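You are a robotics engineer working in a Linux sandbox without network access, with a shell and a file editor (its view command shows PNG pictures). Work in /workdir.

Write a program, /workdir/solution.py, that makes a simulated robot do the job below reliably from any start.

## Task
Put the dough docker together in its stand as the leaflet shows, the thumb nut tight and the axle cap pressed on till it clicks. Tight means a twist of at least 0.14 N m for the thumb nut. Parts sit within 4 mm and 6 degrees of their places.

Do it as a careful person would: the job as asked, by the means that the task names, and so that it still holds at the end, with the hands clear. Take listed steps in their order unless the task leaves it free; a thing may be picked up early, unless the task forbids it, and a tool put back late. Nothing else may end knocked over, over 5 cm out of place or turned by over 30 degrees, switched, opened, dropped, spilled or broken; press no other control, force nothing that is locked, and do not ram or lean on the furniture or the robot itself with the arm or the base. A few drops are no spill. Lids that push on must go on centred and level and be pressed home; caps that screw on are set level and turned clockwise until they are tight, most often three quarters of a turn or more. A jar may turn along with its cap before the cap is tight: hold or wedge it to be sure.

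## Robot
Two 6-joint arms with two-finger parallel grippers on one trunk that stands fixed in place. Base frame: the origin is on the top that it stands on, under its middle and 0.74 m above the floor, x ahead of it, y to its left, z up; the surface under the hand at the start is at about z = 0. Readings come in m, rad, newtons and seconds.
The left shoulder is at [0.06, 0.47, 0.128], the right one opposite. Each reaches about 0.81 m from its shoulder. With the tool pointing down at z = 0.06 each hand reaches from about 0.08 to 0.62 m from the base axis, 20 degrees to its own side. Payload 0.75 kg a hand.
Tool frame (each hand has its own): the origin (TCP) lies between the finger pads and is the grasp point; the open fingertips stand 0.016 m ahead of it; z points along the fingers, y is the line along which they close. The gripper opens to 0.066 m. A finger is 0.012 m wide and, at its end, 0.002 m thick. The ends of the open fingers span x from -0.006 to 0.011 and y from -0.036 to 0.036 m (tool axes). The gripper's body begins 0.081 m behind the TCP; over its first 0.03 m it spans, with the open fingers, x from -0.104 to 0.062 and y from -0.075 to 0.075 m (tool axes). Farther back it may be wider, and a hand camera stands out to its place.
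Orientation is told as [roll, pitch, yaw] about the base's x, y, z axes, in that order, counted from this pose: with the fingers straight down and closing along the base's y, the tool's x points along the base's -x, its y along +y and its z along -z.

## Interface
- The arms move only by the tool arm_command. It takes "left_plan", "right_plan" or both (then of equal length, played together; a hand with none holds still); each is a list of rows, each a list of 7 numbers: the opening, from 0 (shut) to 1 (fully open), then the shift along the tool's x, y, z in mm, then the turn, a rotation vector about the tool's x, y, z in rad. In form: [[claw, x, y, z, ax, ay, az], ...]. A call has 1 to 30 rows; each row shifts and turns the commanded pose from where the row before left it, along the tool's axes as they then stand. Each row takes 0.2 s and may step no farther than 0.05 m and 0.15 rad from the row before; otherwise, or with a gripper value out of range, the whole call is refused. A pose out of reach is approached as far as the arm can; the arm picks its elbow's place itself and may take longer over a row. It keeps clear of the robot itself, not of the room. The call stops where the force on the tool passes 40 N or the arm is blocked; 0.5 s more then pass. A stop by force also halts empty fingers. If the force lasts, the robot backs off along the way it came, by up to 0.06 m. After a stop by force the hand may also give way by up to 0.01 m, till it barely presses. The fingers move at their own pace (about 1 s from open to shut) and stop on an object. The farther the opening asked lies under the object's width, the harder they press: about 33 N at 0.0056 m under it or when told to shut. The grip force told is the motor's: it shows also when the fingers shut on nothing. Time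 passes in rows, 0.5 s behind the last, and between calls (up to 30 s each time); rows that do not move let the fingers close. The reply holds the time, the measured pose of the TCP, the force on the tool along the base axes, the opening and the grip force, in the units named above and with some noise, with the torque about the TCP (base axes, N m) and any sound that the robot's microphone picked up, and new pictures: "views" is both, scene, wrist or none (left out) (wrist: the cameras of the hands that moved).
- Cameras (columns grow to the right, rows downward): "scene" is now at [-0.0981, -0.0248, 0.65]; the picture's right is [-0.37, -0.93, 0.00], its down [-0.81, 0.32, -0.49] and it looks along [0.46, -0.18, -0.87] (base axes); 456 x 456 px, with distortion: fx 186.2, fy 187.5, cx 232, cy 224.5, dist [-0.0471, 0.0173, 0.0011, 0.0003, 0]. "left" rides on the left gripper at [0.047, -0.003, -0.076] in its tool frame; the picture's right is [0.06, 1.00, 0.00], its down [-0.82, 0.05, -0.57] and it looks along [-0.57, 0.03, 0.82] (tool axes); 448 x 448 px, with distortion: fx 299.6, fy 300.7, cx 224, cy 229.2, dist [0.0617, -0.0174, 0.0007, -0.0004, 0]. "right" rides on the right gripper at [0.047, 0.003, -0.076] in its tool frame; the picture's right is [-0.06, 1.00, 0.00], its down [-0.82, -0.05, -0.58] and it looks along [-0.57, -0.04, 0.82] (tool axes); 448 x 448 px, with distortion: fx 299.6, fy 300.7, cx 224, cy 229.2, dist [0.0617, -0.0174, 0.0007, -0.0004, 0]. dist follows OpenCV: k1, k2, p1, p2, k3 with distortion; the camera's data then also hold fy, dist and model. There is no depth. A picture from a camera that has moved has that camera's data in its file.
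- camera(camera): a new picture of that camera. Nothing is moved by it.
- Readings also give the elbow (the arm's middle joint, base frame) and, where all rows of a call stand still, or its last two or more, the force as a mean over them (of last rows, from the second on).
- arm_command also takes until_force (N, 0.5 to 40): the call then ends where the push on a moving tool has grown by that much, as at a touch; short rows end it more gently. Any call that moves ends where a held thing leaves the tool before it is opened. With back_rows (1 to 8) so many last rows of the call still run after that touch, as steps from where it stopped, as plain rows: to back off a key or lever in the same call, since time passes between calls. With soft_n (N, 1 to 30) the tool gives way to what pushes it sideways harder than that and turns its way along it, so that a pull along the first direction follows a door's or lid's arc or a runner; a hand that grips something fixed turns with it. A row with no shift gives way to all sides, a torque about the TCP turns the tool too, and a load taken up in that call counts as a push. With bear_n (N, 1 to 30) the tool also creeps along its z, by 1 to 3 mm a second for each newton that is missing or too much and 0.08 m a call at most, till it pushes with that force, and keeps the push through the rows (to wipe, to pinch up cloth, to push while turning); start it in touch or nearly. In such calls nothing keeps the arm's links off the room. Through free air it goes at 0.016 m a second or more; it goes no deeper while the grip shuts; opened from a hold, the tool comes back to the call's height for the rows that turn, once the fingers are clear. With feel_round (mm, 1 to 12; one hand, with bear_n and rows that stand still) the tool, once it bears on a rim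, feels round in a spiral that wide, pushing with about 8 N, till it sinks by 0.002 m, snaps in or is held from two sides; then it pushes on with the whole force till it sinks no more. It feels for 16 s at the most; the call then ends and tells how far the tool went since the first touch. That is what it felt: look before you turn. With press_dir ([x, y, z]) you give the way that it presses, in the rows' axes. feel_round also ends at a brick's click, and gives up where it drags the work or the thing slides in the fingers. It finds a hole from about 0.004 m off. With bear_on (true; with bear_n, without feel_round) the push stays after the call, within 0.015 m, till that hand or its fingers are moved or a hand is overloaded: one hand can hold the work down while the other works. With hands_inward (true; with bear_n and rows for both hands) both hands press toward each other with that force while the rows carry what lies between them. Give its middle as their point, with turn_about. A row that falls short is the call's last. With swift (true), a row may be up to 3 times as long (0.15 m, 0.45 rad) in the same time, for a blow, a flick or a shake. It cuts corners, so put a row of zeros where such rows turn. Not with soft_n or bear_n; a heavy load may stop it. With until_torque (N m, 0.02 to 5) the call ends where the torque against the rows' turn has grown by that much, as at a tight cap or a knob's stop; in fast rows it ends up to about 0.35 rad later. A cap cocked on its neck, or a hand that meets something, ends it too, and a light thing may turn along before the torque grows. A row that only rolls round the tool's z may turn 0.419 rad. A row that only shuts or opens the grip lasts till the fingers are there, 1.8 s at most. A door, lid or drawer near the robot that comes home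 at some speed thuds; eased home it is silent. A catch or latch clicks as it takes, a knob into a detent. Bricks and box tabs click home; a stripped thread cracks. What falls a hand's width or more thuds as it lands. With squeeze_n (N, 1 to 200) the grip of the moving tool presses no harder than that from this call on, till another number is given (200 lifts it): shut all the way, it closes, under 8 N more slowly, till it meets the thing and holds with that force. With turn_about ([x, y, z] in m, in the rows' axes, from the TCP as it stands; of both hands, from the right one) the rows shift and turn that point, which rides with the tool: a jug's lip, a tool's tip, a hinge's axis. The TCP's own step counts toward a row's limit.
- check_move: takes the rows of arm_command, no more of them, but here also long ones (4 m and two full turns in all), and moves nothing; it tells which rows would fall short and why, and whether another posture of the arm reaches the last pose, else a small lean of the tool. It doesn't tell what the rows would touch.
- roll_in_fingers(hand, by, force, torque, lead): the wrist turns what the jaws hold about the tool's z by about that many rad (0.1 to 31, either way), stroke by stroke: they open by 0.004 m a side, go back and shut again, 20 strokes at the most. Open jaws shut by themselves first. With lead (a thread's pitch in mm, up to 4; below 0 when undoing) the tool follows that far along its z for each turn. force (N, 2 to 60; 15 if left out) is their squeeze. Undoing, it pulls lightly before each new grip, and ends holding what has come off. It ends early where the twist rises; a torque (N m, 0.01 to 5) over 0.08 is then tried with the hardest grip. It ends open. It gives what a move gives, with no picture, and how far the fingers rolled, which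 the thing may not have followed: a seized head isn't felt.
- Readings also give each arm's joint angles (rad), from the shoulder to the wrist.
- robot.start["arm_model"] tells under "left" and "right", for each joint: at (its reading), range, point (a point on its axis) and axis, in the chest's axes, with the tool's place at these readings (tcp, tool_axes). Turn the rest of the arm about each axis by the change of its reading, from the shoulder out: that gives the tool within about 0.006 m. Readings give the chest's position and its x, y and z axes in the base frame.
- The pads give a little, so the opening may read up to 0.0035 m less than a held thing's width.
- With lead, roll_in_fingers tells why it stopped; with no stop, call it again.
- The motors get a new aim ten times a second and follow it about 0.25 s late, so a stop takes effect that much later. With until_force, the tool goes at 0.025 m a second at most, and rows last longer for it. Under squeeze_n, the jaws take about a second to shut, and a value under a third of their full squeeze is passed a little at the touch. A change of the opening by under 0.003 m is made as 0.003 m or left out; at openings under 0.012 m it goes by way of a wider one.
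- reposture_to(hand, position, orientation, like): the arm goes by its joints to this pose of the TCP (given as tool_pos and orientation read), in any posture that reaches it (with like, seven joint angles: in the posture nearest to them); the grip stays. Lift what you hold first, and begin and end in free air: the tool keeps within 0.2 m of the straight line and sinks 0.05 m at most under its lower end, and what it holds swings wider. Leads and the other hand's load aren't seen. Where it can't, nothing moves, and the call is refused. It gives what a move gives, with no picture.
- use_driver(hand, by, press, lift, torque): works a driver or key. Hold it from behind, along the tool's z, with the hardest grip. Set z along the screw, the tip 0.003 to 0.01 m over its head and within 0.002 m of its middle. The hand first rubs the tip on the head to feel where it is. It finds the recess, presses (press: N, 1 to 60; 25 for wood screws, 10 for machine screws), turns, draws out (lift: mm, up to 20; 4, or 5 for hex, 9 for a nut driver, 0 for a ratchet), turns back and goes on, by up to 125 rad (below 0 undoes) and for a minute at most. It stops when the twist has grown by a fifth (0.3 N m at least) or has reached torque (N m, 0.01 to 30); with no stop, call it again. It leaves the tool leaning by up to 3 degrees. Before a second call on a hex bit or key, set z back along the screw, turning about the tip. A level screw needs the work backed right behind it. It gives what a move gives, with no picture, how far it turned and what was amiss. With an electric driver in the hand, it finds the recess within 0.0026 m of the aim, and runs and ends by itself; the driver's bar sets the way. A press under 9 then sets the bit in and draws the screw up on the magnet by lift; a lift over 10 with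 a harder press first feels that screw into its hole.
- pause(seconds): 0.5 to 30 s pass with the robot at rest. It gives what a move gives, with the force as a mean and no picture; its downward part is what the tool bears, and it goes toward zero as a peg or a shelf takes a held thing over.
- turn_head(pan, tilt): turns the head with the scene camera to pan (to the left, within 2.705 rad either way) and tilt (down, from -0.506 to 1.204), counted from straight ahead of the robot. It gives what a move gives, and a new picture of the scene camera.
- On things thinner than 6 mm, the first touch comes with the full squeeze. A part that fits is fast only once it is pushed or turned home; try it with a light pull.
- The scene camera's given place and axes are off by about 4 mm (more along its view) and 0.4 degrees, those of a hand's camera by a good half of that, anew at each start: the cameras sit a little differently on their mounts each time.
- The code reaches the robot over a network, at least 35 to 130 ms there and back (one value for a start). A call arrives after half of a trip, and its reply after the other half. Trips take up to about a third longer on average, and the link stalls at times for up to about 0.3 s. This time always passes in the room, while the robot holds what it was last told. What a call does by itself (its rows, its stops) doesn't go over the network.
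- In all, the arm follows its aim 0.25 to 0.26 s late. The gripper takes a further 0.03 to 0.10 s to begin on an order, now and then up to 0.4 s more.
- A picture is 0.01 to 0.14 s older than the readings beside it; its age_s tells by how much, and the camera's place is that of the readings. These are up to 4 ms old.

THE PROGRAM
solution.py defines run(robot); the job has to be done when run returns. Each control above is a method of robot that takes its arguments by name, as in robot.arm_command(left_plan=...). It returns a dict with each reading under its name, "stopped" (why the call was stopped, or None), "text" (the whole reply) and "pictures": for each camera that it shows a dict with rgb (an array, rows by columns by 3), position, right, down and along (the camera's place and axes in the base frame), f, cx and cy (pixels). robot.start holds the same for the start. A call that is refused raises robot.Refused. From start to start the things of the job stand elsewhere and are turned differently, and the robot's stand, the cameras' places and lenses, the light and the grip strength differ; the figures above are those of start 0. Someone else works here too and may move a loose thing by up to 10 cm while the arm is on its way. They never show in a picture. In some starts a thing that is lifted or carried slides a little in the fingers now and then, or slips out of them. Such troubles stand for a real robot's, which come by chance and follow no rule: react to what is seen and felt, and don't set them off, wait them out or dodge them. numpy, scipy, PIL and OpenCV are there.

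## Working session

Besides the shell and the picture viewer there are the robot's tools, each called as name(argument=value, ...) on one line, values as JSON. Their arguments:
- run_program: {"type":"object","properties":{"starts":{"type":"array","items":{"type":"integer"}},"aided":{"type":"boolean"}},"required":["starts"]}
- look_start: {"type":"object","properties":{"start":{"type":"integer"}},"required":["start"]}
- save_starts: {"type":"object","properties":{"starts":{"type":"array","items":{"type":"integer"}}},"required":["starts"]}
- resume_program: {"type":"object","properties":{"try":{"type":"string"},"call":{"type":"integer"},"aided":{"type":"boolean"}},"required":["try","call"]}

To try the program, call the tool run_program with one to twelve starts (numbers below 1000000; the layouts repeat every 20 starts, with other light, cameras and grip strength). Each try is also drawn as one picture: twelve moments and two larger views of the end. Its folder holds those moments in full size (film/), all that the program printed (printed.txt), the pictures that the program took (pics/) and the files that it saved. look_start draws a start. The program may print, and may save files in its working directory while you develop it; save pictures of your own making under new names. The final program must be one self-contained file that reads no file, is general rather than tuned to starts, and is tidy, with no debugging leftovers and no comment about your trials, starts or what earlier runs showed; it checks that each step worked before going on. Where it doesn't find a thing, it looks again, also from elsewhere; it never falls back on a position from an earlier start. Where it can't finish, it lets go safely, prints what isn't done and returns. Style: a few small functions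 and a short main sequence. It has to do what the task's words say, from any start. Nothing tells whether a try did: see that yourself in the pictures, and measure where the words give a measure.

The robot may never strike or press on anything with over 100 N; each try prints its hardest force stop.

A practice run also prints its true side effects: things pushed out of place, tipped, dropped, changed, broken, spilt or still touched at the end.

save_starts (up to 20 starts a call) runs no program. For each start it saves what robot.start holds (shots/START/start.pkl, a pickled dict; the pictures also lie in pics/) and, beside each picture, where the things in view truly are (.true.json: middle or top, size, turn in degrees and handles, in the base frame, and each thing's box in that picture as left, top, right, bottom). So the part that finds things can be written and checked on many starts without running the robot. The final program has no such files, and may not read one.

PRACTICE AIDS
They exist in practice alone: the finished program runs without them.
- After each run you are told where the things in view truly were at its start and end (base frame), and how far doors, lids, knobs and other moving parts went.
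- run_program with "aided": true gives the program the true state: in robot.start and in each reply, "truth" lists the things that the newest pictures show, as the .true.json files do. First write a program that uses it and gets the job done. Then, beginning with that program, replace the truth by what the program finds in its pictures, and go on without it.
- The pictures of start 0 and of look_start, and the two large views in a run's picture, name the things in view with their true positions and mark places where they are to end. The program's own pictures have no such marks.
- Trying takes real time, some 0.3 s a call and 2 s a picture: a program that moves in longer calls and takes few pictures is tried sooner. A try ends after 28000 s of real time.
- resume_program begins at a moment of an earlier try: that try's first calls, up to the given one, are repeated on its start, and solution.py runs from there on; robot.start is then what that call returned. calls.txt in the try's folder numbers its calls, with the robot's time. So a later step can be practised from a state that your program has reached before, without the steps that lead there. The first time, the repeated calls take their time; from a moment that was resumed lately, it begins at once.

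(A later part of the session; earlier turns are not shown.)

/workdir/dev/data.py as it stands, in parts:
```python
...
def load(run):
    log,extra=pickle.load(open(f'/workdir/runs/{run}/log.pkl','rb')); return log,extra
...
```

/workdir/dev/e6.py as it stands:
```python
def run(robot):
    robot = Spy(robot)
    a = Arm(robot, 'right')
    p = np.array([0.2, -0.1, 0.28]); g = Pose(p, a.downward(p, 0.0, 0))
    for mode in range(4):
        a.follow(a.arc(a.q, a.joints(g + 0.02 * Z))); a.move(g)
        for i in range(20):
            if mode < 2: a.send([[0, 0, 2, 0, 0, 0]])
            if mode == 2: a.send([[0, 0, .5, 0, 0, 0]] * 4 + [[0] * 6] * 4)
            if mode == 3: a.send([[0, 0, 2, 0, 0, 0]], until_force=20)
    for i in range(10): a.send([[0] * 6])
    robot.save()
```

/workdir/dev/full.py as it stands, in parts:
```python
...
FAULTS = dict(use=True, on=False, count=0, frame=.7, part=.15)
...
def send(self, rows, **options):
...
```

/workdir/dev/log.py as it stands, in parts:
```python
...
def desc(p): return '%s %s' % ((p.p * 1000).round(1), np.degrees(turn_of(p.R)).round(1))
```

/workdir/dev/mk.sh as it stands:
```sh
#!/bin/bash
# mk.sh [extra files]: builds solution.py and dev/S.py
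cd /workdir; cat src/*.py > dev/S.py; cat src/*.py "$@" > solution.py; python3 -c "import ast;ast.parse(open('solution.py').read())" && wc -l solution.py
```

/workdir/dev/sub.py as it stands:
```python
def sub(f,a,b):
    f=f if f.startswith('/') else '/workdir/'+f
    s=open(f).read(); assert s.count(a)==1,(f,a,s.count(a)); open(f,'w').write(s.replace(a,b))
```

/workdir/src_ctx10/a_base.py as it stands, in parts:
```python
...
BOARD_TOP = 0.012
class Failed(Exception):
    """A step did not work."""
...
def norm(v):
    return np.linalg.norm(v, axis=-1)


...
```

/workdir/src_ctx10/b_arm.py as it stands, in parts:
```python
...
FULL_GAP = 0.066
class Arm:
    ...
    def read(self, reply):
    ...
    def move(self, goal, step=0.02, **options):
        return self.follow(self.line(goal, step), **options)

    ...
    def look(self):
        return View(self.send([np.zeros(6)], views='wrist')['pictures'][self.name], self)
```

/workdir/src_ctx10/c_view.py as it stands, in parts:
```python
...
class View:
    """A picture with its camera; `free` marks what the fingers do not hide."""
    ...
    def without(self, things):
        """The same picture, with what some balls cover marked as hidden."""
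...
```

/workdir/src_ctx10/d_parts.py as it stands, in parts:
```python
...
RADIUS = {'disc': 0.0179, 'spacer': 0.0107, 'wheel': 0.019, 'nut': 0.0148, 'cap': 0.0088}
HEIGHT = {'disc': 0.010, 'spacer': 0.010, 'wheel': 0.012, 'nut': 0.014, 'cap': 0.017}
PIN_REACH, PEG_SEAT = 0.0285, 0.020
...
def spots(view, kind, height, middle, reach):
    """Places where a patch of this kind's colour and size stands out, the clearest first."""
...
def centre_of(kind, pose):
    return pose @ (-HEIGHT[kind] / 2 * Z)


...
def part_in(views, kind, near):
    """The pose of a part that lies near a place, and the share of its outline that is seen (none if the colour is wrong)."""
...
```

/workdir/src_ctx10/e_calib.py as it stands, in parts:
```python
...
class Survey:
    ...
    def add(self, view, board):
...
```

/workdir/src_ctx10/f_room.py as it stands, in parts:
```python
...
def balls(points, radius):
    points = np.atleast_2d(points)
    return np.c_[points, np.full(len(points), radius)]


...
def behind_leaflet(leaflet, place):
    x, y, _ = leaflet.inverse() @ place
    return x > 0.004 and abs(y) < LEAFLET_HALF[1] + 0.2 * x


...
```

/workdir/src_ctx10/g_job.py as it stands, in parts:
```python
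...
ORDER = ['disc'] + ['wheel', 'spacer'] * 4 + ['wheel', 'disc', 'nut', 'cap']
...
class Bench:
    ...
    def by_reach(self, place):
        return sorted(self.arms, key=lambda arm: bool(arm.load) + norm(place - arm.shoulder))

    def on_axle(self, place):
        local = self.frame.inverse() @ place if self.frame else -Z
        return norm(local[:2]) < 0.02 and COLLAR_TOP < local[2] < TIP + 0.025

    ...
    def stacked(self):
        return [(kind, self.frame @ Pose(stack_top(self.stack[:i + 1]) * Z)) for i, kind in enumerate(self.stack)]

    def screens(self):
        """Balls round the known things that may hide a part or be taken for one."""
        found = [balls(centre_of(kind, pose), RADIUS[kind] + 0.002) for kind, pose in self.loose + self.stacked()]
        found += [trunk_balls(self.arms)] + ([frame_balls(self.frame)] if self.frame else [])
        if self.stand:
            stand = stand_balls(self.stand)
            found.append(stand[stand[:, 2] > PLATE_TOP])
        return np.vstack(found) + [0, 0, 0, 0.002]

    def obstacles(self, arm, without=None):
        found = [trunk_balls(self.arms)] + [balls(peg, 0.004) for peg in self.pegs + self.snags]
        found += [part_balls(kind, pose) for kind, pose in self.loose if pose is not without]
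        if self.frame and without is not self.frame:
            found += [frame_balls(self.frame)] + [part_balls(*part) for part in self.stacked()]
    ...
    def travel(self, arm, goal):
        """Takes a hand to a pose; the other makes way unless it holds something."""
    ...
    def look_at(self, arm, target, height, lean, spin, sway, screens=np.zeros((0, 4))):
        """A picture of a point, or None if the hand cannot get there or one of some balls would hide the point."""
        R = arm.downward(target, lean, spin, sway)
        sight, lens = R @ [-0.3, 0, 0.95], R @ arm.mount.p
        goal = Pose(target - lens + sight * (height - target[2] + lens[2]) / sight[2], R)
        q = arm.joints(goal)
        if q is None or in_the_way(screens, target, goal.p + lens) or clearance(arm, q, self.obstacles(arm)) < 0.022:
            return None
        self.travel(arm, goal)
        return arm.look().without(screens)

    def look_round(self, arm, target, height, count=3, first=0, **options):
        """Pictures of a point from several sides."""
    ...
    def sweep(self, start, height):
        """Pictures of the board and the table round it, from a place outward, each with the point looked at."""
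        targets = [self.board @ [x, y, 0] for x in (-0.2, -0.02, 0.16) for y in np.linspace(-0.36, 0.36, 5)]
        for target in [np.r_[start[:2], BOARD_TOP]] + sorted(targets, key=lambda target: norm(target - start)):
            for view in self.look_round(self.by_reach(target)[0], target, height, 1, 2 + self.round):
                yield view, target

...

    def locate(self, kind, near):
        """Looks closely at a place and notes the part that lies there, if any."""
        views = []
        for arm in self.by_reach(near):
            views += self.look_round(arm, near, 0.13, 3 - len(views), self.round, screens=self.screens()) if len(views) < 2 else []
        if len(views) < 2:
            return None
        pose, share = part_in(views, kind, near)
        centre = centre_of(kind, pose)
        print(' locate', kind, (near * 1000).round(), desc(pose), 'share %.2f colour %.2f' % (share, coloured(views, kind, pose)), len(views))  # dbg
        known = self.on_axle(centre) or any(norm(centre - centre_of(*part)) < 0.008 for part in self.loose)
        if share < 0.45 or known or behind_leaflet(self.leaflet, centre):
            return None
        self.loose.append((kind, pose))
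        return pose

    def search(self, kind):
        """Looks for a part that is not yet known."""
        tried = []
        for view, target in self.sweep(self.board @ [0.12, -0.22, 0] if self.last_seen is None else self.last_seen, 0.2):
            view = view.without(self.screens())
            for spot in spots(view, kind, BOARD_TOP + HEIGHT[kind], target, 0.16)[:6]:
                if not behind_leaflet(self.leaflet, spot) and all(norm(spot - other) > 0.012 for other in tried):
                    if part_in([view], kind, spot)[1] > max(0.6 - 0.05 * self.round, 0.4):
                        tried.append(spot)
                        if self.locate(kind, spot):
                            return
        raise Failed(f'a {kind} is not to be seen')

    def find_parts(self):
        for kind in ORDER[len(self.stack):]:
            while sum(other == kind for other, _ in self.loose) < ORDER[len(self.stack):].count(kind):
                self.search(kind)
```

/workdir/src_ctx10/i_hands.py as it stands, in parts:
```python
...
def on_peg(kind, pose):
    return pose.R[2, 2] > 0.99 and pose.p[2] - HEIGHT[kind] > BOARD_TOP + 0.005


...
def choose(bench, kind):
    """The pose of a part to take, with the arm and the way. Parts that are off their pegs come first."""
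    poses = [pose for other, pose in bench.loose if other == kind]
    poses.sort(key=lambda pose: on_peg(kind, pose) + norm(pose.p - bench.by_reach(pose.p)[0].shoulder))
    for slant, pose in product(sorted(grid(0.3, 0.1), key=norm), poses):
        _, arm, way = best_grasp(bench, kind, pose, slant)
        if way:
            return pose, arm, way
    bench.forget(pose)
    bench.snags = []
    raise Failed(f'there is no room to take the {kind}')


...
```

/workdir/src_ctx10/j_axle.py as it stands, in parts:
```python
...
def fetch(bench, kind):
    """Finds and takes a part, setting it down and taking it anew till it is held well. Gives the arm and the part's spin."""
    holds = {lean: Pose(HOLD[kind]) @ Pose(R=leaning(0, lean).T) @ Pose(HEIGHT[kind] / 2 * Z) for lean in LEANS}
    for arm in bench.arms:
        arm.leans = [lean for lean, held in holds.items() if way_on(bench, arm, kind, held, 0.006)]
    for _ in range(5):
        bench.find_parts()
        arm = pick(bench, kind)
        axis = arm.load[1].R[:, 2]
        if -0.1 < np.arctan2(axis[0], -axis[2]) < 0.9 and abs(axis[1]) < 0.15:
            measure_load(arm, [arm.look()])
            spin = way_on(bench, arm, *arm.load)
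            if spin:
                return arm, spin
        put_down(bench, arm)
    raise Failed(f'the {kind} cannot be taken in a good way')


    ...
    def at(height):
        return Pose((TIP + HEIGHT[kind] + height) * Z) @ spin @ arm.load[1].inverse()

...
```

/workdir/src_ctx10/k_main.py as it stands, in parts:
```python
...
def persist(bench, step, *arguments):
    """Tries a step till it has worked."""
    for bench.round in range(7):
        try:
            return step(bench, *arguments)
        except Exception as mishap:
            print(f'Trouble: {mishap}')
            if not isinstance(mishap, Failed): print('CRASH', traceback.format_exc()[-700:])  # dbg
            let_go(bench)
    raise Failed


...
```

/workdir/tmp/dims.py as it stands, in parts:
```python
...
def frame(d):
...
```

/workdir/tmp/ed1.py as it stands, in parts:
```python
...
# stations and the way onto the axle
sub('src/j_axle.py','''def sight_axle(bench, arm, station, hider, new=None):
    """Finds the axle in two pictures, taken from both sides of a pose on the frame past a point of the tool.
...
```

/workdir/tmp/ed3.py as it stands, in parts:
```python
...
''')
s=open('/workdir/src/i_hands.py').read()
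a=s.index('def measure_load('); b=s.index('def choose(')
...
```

```bash
cd /workdir && python3 - <<'E'
import sys; sys.path.insert(0,'dev')
from sub import sub
sub('src/g_job.py','''    def screens(self):
        """Balls round the known things that may hide a part or be taken for one."""
        found = [balls(centre_of(kind, pose), RADIUS[kind] + 0.002) for kind, pose in self.loose + self.stacked()]
''','''    def is_new(self, kind, pose):
        centre = centre_of(kind, pose)
        known = self.on_axle(centre) or any(norm(centre - centre_of(*part)) < 0.008 for part in self.loose)
        return not known and not behind_leaflet(self.leaflet, centre)

    def screens(self, parts):
        """Balls round what may hide a part or be taken for one: some loose parts, and all else that is known."""
        found = [balls(centre_of(kind, pose), RADIUS[kind] + 0.002) for kind, pose in parts + self.stacked()]
''')
sub('src/g_job.py','''        return np.vstack(found) + [0, 0, 0, 0.002]
''','''        return np.vstack(found) + [0, 0, 0, 0.002]

    def layers(self):
        """What a search leaves out of a picture, with the height it looks at. After a mishap a part may lie on top of another."""
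        return [(self.screens(self.loose), BOARD_TOP)] + [(self.screens([]), PEG_SEAT + HEIGHT['wheel'])] * (self.round > 0)
''')
sub('src/g_job.py','''        return arm.look().without(screens)
''','''        return arm.look()
''')
s=open('src/g_job.py').read()
i=s.index('    def locate(self')
s=s[:i]+'''    def locate(self, kind, near):
        """Looks closely at a place and notes the part that lies there, if any."""
        views, screens = [], self.screens(self.loose)
        for arm in self.by_reach(near):
            views += self.look_round(arm, near, 0.13, 3 - len(views), self.round, screens=screens) if len(views) < 2 else []
        if len(views) < 2:
            return None
        fits = [part_in([view.without(screens) for view in views], kind, near) for screens, _ in self.layers()]
        print(' locate', kind, (near * 1000).round(), *['%s share %.2f new %d' % (desc(p), s, self.is_new(kind, p)) for p, s in fits], len(views))  # dbg
        pose, share = max((result for result in fits if self.is_new(kind, result[0])), key=lambda result: result[1], default=(None, 0))
        if share < 0.45:
            return None
        self.loose.append((kind, pose))
        return pose

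    def candidates(self, view, kind, middle):
        """The places at which a picture seems to show a new part."""
        for screens, ground in self.layers():
            masked = view.without(screens)
            for spot in spots(masked, kind, ground + HEIGHT[kind], middle, 0.16)[:6]:
                if not behind_leaflet(self.leaflet, spot):
                    pose, share = part_in([masked], kind, spot)
                    if share > max(0.6 - 0.05 * self.round, 0.4) and self.is_new(kind, pose):
                        yield spot

    def search(self, kind):
        """Looks for a part that is not yet known."""
        tried = []
        for view, target in self.sweep(self.board @ [0.12, -0.22, 0] if self.last_seen is None else self.last_seen, 0.2):
            for spot in self.candidates(view, kind, target):
                if all(norm(spot - other) > 0.012 for other in tried):
                    tried.append(spot)
                    if self.locate(kind, spot):
                        return
        raise Failed(f'a {kind} is not to be seen')

    def find_parts(self, wanted=ORDER):
        for kind in wanted:
            while sum(other == kind for other, _ in self.loose) < wanted.count(kind):
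                self.search(kind)
'''
open('src/g_job.py','w').write(s)
sub('src/j_axle.py','''        bench.find_parts()
''','''        bench.find_parts(ORDER[len(bench.stack):] if bench.round < 4 else [kind])  # one part may hide another
''')
sub('src/i_hands.py','''    return pose.R[2, 2] > 0.99 and pose.p[2] - HEIGHT[kind] > BOARD_TOP + 0.005
''','''    return pose.R[2, 2] > 0.99 and abs(pose.p[2] - HEIGHT[kind] - PEG_SEAT) < 0.003
''')
sub('src/i_hands.py','''    """The pose of a part to take, with the arm and the way. Parts that are off their pegs come first."""''',
'''    """The pose of a part to take, with the arm and the way: first one that is off its peg, then the one nearest the axle."""''')
sub('src/i_hands.py','''norm(pose.p - bench.by_reach(pose.p)[0].shoulder))''','''norm(pose.p - bench.frame.p))''')
sub('src/k_main.py','in range(7)','in range(10)')
E
dev/mk.sh dev/log.py dev/full.py tmp/nof.py
cat > tmp/p1.py <<'E'
import sys,json; sys.path.insert(0,'/workdir/dev')
from data import *
import time
for n in ['279_left','281_left','295_left','309_left']:
    p=json.load(open(f'runs/045_start175/pics/{n}.json')); p['rgb']=cv2.imread(f'runs/045_start175/pics/{n}.png')[...,::-1]
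    v=View(p)
    for s in spots(v,'wheel',.044,np.array([.23,.14,0]),.12)[:6]:
        t=time.time(); pose,share=part_in([v],'wheel',s); print(n,(s*1000).round(),desc(pose),'%.2f'%share,'%.1fs'%(time.time()-t))
E
python3 tmp/p1.py
```

```text
1988 solution.py
279_left [136. 126.  44.] [137.  112.8  31.3] [ 0.   0.  14.3] 0.85 0.3s
279_left [300. 158.  44.] [310.8 147.5  33.7] [-1.4 -1.4 15.2] 0.86 0.3s
279_left [224. 116.  44.] [227.1 110.1  33.6] [-14.1  -8.9  14.7] 0.51 0.3s
279_left [212. 144.  44.] [217.3 132.6  33.2] [-43.3  19.6 110. ] 0.95 0.3s
279_left [336. 232.  44.] [332.5 226.8  26.8] [ 61.3  75.4 -77. ] 0.33 0.3s
279_left [172.  38.  44.] [176.8  27.1  41.7] [ 2.7 37.8 17. ] 0.51 0.3s
281_left [136. 128.  44.] [136.1 111.7  30.4] [ 0.   0.  14.1] 0.84 0.3s
281_left [300. 158.  44.] [307.  150.4  37.4] [ 0.   0.  14.8] 0.75 0.3s
281_left [224. 116.  44.] [220.8 124.1  25.1] [-36.8  30.5 104.8] 0.74 0.3s
281_left [212. 144.  44.] [216.5 133.3  33.6] [-41.3  32.3 104.1] 0.90 0.3s
281_left [168.  40.  44.] [167.8  27.7  38.5] [ 62.4  53.2 -78.5] 0.56 0.3s
295_left [124. 120.  44.] [129.1 105.9  33.9] [ 0.   0.  14.7] 0.81 0.3s
295_left [218. 106.  44.] [217.4 115.1  26.3] [-53.2  19.3 111.5] 0.76 0.3s
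295_left [202. 138.  44.] [207.6 130.2  38.7] [-83.4  22.5 105.5] 0.84 0.3s
295_left [126.  36.  44.] [134.5  45.2  21.5] [ 49.3  41.7 -73. ] 0.00 0.3s
309_left [222. 148.  44.] [216.6 144.1  30.8] [-23.   27.8  64.2] 0.85 0.3s
309_left [152. 134.  44.] [153.3 123.6  31.8] [  9.8  67.  -34.8] 0.50 0.3s
```

```bash
cd /workdir && cat > tmp/pile.py <<'E'
FAULTS['use']=False
_thread=thread
DONE=set()
def thread(bench, arm, spin):
    kind=arm.load[0]; rng=FAULTS['rng']; n=len(bench.stack)
    others=[p for k,p in bench.loose if (k=='wheel')==(kind=='wheel') and k in('wheel','disc')]
    if n not in DONE and others and (kind=='wheel' and rng.random()<.75 or kind!='wheel' and rng.random()<.15):
        DONE.add(n); p=others[rng.integers(len(others))]; a=rng.uniform(0,6.3); r=rng.uniform(0.002,.024)
        now=arm.pose()@arm.load[1]
        goal=arm.pose()+(p.p+[r*np.cos(a),r*np.sin(a),rng.uniform(.035,.06)]-now.p)
        try: bench.travel(arm,goal)
        except Failed as e:
            print('no pile',e); return _thread(bench,arm,spin)
        print('FORCED DROP', kind, desc(arm.pose()@arm.load[1]),'onto',desc(p))
        arm.claw = min(1, (arm.gap + .01) / FULL_GAP); arm.send([np.zeros(6)] * 3)
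        arm.load=None; arm.move(arm.pose()+.04*Z); arm.claw = 0; arm.send([np.zeros(6)] * 2)
        raise Failed('forced drop')
    return _thread(bench,arm,spin)
E
dev/mk.sh dev/log.py dev/full.py tmp/pile.py
```

```text
2005 solution.py
```

run_program(starts=[175,1001,1003,1012,1005,1016], aided=true)

```text
start 175: the program ran to its end; ended at 3146 s after 1426 calls; force stops 0; side effects: none; picture: runs/046_start175/film.png
truly, at the start (base frame, m): docker frame middle [0.319, -0.054, 0.024], turned -90.0 degrees; end disc middle [0.26, -0.25, 0.025], turned -90.0 degrees; pin wheel middle [0.145, 0.212, 0.026], turned -90.0 degrees; spacer middle [0.135, -0.255, 0.025], turned -90.0 degrees; pin wheel middle [0.145, 0.122, 0.026], turned -90.0 degrees; spacer middle [0.135, -0.318, 0.025], turned -90.0 degrees; pin wheel middle [0.235, 0.212, 0.026], turned -90.0 degrees; spacer middle [0.195, -0.255, 0.025], turned -90.0 degrees; pin wheel middle [0.235, 0.122, 0.026], turned -90.0 degrees; spacer middle [0.195, -0.318, 0.025], turned -90.0 degrees; pin wheel middle [0.315, 0.167, 0.026], turned -90.0 degrees; end disc middle [0.26, -0.322, 0.025], turned -90.0 degrees; thumb nut middle [0.265, -0.194, 0.019], turned -164.0 degrees; axle cap middle [0.344, -0.358, 0.021], turned -21.0 degrees
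truly, at the end (base frame, m): docker frame middle [0.17, -0.095, 0.11], turned -91.0 degrees; pin wheel middle [0.171, -0.005, 0.084], turned -1.0 degrees; pin wheel middle [0.171, -0.006, 0.127], turned -38.0 degrees; pin wheel middle [0.17, -0.005, 0.105], turned -3.0 degrees; pin wheel middle [0.17, -0.005, 0.062], turned 108.0 degrees; pin wheel middle [0.171, -0.006, 0.149], turned 143.0 degrees; end disc middle [0.171, -0.006, 0.16], turned -165.0 degrees; thumb nut middle [0.171, -0.006, 0.174], turned 23.0 degrees; axle cap middle [0.171, -0.006, 0.195], turned 16.0 degrees; docker stand middle [0.17, -0.08, 0.064], turned -90.0 degrees; docker drying board middle [0.255, -0.05, 0.014], turned -90.0 degrees
 ] depth 0.004 inside 5.5 tipped 0.00
  load [-0. -0.  0.] [ 0.  -0.1  0. ] share 0.74 0.74
  before [ 0.2 -0.2  2. ] depth 0.009 inside 8.5 tipped 0.00
  [1416] heard: snap
   press [-0. -0. -5.] [-2.0, -7.3, 4.7] [  1. -10.   2.   3.  -4.   2.]
  tip [0.9 0.5 0. ] 0.8
  on axle cap [ 0.  -0.2 -0.2] share 0.71 colour 1.00 under 0.56
mark ring13 1425 t=3142
mark set_upright 1425 t=3142
ALL DONE
                                                                                                                                                                                                                                                                                                                                                                                                                                                                                                                                                                                                                                                                                                                                                                                                                                                                                                                                                                                                                                                                                                                                                                                                                                                                                                                        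                                                                                                                                                                                                                                                                                                                                                                                                                                                                                                                                                                                                                                                                                                                                                                                                                                                            .

start 1001: the program ran to its end; ended at 1993 s after 989 calls; force stops 0; side effects: none; picture: runs/046_start1001/film.png
truly, at the start (base frame, m): docker frame middle [0.319, -0.054, 0.024], turned -90.0 degrees; end disc middle [0.26, -0.25, 0.025], turned -90.0 degrees; pin wheel middle [0.145, 0.212, 0.026], turned -90.0 degrees; spacer middle [0.135, -0.255, 0.025], turned -90.0 degrees; pin wheel middle [0.145, 0.122, 0.026], turned -90.0 degrees; spacer middle [0.135, -0.318, 0.025], turned -90.0 degrees; pin wheel middle [0.235, 0.212, 0.026], turned -90.0 degrees; spacer middle [0.195, -0.255, 0.025], turned -90.0 degrees; pin wheel middle [0.235, 0.122, 0.026], turned -90.0 degrees; spacer middle [0.195, -0.318, 0.025], turned -90.0 degrees; pin wheel middle [0.315, 0.167, 0.026], turned -90.0 degrees; end disc middle [0.26, -0.322, 0.025], turned -90.0 degrees; thumb nut middle [0.383, -0.234, 0.019], turned 125.0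 degrees; axle cap middle [0.391, -0.313, 0.021], turned 108.0 degrees
truly, at the end (base frame, m): docker frame middle [0.169, -0.094, 0.11], turned -90.0 degrees; pin wheel middle [0.17, -0.005, 0.105], turned -38.0 degrees; pin wheel middle [0.17, -0.004, 0.062], turned -106.0 degrees; pin wheel middle [0.17, -0.005, 0.149], turned -108.0 degrees; pin wheel middle [0.17, -0.005, 0.084], turned -144.0 degrees; pin wheel middle [0.17, -0.004, 0.127], turned 0.0 degrees; end disc middle [0.17, -0.005, 0.16], turned -127.0 degrees; thumb nut middle [0.17, -0.005, 0.174], turned -48.0 degrees; axle cap middle [0.17, -0.005, 0.195], turned 0.0 degrees; docker stand middle [0.17, -0.08, 0.064], turned -90.0 degrees; docker drying board middle [0.255, -0.05, 0.014], turned -90.0 degrees
re [0.3 0.6 0.5] depth 0.004 inside 3.6 tipped 0.00
  load [ 0. -0. -0.] [ 0. -0. -0.] share 0.84 0.90
  before [0.3 0.6 0.5] depth 0.009 inside 8.0 tipped 0.00
  [978] heard: snap
   press [-0. -0. -5.] [-0.5, -2.6, 9.3] [ 2. -5. -4. -1. -1.  3.]
  tip [0.4 0.5 0. ] 0.77
  on axle cap [-0.1 -0.4 -0. ] share 0.66 colour 1.00 under 0.62
mark ring13 987 t=1984
mark set_upright 987 t=1984
ALL DONE
                                                                                                                                                                                                                                                                                                                                                                                                                                                                                                                                                                                                                                                                                                                                                                                                                                                                                                                                                                                                                                                                                                                                                                                                                                                   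                                                                                                                                                                                                                                                                                                                                                                                                                                                                                                                                                                                                                                                                                                                                                                                                                                                                                                                                 .

start 1003: the program ran to its end; ended at 4595 s after 1891 calls; force stops 0; side effects: none; picture: runs/046_start1003/film.png
truly, at the start (base frame, m): docker frame middle [0.369, -0.104, 0.024], turned -90.0 degrees; end disc middle [0.31, -0.3, 0.025], turned -90.0 degrees; pin wheel middle [0.195, 0.162, 0.026], turned -90.0 degrees; spacer middle [0.185, -0.305, 0.025], turned -90.0 degrees; pin wheel middle [0.195, 0.072, 0.026], turned -90.0 degrees; spacer middle [0.185, -0.368, 0.025], turned -90.0 degrees; pin wheel middle [0.285, 0.162, 0.026], turned -90.0 degrees; spacer middle [0.245, -0.305, 0.025], turned -90.0 degrees; pin wheel middle [0.285, 0.072, 0.026], turned -90.0 degrees; spacer middle [0.245, -0.368, 0.025], turned -90.0 degrees; pin wheel middle [0.365, 0.117, 0.026], turned -90.0 degrees; end disc middle [0.31, -0.372, 0.025], turned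 -90.0 degrees; thumb nut middle [0.365, -0.287, 0.019], turned -83.0 degrees; axle cap middle [0.516, -0.367, 0.009], turned 98.0 degrees
truly, at the end (base frame, m): docker frame middle [0.22, -0.144, 0.11], turned -91.0 degrees; pin wheel middle [0.221, -0.055, 0.149], turned -111.0 degrees; pin wheel middle [0.221, -0.055, 0.062], turned -35.0 degrees; pin wheel middle [0.22, -0.055, 0.105], turned 5.0 degrees; pin wheel middle [0.22, -0.055, 0.127], turned -108.0 degrees; pin wheel middle [0.221, -0.055, 0.084], turned -109.0 degrees; end disc middle [0.221, -0.055, 0.16], turned -163.0 degrees; thumb nut middle [0.221, -0.055, 0.174], turned -43.0 degrees; axle cap middle [0.221, -0.055, 0.195], turned -15.0 degrees; docker stand middle [0.22, -0.13, 0.064], turned -90.0 degrees; docker drying board middle [0.305, -0.1, 0.014], turned -90.0 degrees
2] depth 0.004 inside 2.2 tipped 0.00
  load [-0.  0.  0.] [-0. -0.  0.] share 1.00 1.00
  before [-0.4 -0.6  3.2] depth 0.009 inside 8.3 tipped 0.00
  [1882] heard: snap
   press [-0. -0. -5.] [1.7, 6.0, 13.4] [  2.  -9. -10.  36.   2.  -8.]
  tip [ 0.9 -0.5  0. ] 0.76
  on axle cap [ 0.1 -0.1  0.8] share 0.76 colour 1.00 under 0.56
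mark ring13 1890 t=4590
mark set_upright 1890 t=4590
ALL DONE
                                                                                                                                                                                                                                                                                                                                                                                                                                                                                                                                                                                                                                                                                                                                                                                                                                                                                                                                                                                                                                                                                                                                                                                                                                                                                                                                                                                                                                                                                                                                                                                                                                                                                                                                                                                                                                                                                                                                                                                                                                                                                                                                                                                    .

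start 1012: the program ran to its end; ended at 3100 s after 1413 calls; force stops 0; side effects: none; picture: runs/046_start1012/film.png
truly, at the start (base frame, m): docker frame middle [0.369, -0.054, 0.024], turned -90.0 degrees; end disc middle [0.31, -0.25, 0.025], turned -90.0 degrees; pin wheel middle [0.195, 0.212, 0.026], turned -90.0 degrees; spacer middle [0.185, -0.255, 0.025], turned -90.0 degrees; pin wheel middle [0.195, 0.122, 0.026], turned -90.0 degrees; spacer middle [0.185, -0.318, 0.025], turned -90.0 degrees; pin wheel middle [0.285, 0.212, 0.026], turned -90.0 degrees; spacer middle [0.245, -0.255, 0.025], turned -90.0 degrees; pin wheel middle [0.285, 0.122, 0.026], turned -90.0 degrees; spacer middle [0.245, -0.318, 0.025], turned -90.0 degrees; pin wheel middle [0.365, 0.167, 0.026], turned -90.0 degrees; end disc middle [0.31, -0.322, 0.025], turned -90.0 degrees; thumb nut middle [0.369, -0.22, 0.019], turned -144.0 degrees; axle cap middle [0.416, -0.327, 0.021], turned 45.0 degrees; docker stand middle [0.22, -0.08, 0.064], turned -90.0 degrees; docker drying board middle [0.305, -0.05, 0.014], turned -90.0 degrees
truly, at the end (base frame, m): docker frame middle [0.22, -0.095, 0.11], turned -91.0 degrees; pin wheel middle [0.22, -0.005, 0.084], turned -116.0 degrees; pin wheel middle [0.221, -0.005, 0.127], turned 33.0 degrees; pin wheel middle [0.22, -0.006, 0.149], turned -107.0 degrees; pin wheel middle [0.221, -0.005, 0.062], turned -146.0 degrees; pin wheel middle [0.221, -0.005, 0.105], turned -1.0 degrees; end disc middle [0.221, -0.006, 0.16], turned -160.0 degrees; thumb nut middle [0.221, -0.006, 0.174], turned -100.0 degrees; axle cap middle [0.221, -0.006, 0.195], turned -135.0 degrees; docker stand middle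 [0.22, -0.08, 0.064], turned -90.0 degrees; docker drying board middle [0.305, -0.05, 0.014], turned -90.0 degrees
 0.004 inside 2.3 tipped 0.00
  load [ 0.1  0.  -0. ] [ 0.   0.1 -0. ] share 0.71 0.79
  before [-0.7 -0.4  1.8] depth 0.009 inside 7.9 tipped 0.00
  [1402] heard: snap
   press [-0.  0. -5.] [-3.3, -12.1, 5.0] [ -0. -13.   4.   0.  -8.  -0.]
  tip [ 0.9 -0.9  0. ] 0.74
  on axle cap [-0.1 -0.6 -0. ] share 0.69 colour 1.00 under 0.62
mark ring13 1411 t=3092
mark set_upright 1411 t=3092
ALL DONE
                                                                                                                                                                                                                                                                                                                                                                                                                                                                                                                                                                                                                                                                                                                                                                                                                                                                                                                                                                                                                                                                                                                                                                                                                                                                                                                                                                                                                                                                                                                                                                                                                                                                                                                                                                                                                                                                                                                                                              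                                                                                                                                                                                                                      .

start 1005: the program ran to its end; ended at 2867 s after 1232 calls; force stops 1, the hardest at 45 N; side effects: none; picture: runs/046_start1005/film.png
truly, at the start (base frame, m): docker frame middle [0.319, -0.054, 0.024], turned -90.0 degrees; end disc middle [0.26, -0.25, 0.025], turned -90.0 degrees; pin wheel middle [0.145, 0.212, 0.026], turned -90.0 degrees; spacer middle [0.135, -0.255, 0.025], turned -90.0 degrees; pin wheel middle [0.145, 0.122, 0.026], turned -90.0 degrees; spacer middle [0.135, -0.318, 0.025], turned -90.0 degrees; pin wheel middle [0.235, 0.212, 0.026], turned -90.0 degrees; spacer middle [0.195, -0.255, 0.025], turned -90.0 degrees; pin wheel middle [0.235, 0.122, 0.026], turned -90.0 degrees; spacer middle [0.195, -0.318, 0.025], turned -90.0 degrees; pin wheel middle [0.315, 0.167, 0.026], turned -90.0 degrees; end disc middle [0.26, -0.322, 0.025], turned -90.0 degrees; thumb nut middle [0.353, -0.243, 0.019], turned -172.0 degrees; axle cap middle [0.306, -0.355, 0.021], turned 23.0 degrees; docker stand middle [0.17, -0.08, 0.064], turned -90.0 degrees; dough docker leaflet middle [0.541, -0.062, 0.133], turned -88.0 degrees
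truly, at the end (base frame, m): docker frame middle [0.17, -0.093, 0.11], turned -91.0 degrees; pin wheel middle [0.17, -0.004, 0.084], turned -70.0 degrees; pin wheel middle [0.17, -0.004, 0.062], turned -37.0 degrees; pin wheel middle [0.17, -0.004, 0.127], turned 0.0 degrees; pin wheel middle [0.171, -0.004, 0.149], turned -74.0 degrees; pin wheel middle [0.17, -0.004, 0.105], turned -1.0 degrees; end disc middle [0.171, -0.004, 0.16], turned 52.0 degrees; thumb nut middle [0.171, -0.004, 0.174], turned 148.0 degrees; axle cap middle [0.172, -0.004, 0.195], turned 129.0 degrees; docker stand middle [0.17, -0.08, 0.064], turned -90.0 degrees; docker drying board middle [0.255, -0.05, 0.014], turned -90.0 degrees
. ] depth 0.004 inside 3.5 tipped 0.00
  load [ 0. -0. -0.] [ 0.1  0.  -0. ] share 0.74 0.79
  before [-0.4 -0.1  1. ] depth 0.009 inside 8.5 tipped 0.00
  [1221] heard: snap
   press [-0. -0. -5.] [0.2, -7.0, 8.7] [  1. -12.   3.   0. -10.   2.]
  tip [0.9 1.3 0. ] 0.8
  on axle cap [-0.2 -0.5  0.6] share 0.69 colour 1.00 under 0.62
mark ring13 1230 t=2858
mark set_upright 1230 t=2858
ALL DONE
                                                                                                                                                                                                                                                                                                                                                                                                                                                                                                                                                                                                                                                                                                                                                                                                                                                                                                                                                                                                                                                                                                                                                                                                                                                                                                                           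                                                                                                                                                                                                                                                                                                                                                                                                                                                                                                                                                                                                                                                                                                                                                                                                                                                         .

start 1016: the program ran to its end; ended at 6326 s after 2444 calls; force stops 0; side effects: none; picture: runs/046_start1016/film.png
truly, at the start (base frame, m): docker frame middle [0.319, -0.054, 0.024], turned -90.0 degrees; end disc middle [0.26, -0.25, 0.025], turned -90.0 degrees; pin wheel middle [0.145, 0.212, 0.026], turned -90.0 degrees; spacer middle [0.135, -0.255, 0.025], turned -90.0 degrees; pin wheel middle [0.145, 0.122, 0.026], turned -90.0 degrees; spacer middle [0.135, -0.318, 0.025], turned -90.0 degrees; pin wheel middle [0.235, 0.212, 0.026], turned -90.0 degrees; spacer middle [0.195, -0.255, 0.025], turned -90.0 degrees; pin wheel middle [0.235, 0.122, 0.026], turned -90.0 degrees; spacer middle [0.195, -0.318, 0.025], turned -90.0 degrees; pin wheel middle [0.315, 0.167, 0.026], turned -90.0 degrees; end disc middle [0.26, -0.322, 0.025], turned -90.0 degrees; thumb nut middle [0.318, -0.2, 0.019], turned -117.0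 degrees; axle cap middle [0.346, -0.348, 0.021], turned -132.0 degrees; docker stand middle [0.17, -0.08, 0.064], turned -90.0 degrees
truly, at the end (base frame, m): docker frame middle [0.169, -0.094, 0.11], turned -90.0 degrees; end disc middle [0.17, -0.005, 0.16], turned -163.0 degrees; pin wheel middle [0.17, -0.005, 0.149], turned -179.0 degrees; pin wheel middle [0.17, -0.005, 0.105], turned -72.0 degrees; pin wheel middle [0.17, -0.005, 0.127], turned -1.0 degrees; pin wheel middle [0.171, -0.005, 0.062], turned 109.0 degrees; pin wheel middle [0.17, -0.005, 0.084], turned 0.0 degrees; thumb nut middle [0.169, -0.005, 0.174], turned -31.0 degrees; axle cap middle [0.169, -0.005, 0.195], turned -95.0 degrees; docker stand middle [0.17, -0.079, 0.064], turned -90.0 degrees; docker drying board middle [0.255, -0.05, 0.014], turned -90.0 degrees
0.   0.7] depth 0.004 inside 4.7 tipped 0.00
  load [ 0. -0.  0.] [-0. -0. -0.] share 0.68 0.68
  before [ 0.4 -0.   0.7] depth 0.009 inside 8.9 tipped 0.00
  [2434] heard: snap
   press [-0.  0. -5.] [0.7, 4.7, 14.5] [ 3. -7. -5. -3. -1.  2.]
  tip [ 0.  -0.4  0. ] 0.8
  on axle cap [ 0.4 -0.4 -0.4] share 0.82 colour 1.00 under 0.56
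mark ring13 2443 t=6322
mark set_upright 2443 t=6322
ALL DONE
                                                                                                                                                                                                                                                                                                                                                                                                                                                                                                                                                                                                                                                                                                                                                                                                                                                                                                                                                                                                                                                                                                                                                                                                                                                                                                                                                                                                                                                                                                                                                                                                                                                                                                                                                                                                                                                                                                                                                                                                                                                                                                                                                                                    .
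```

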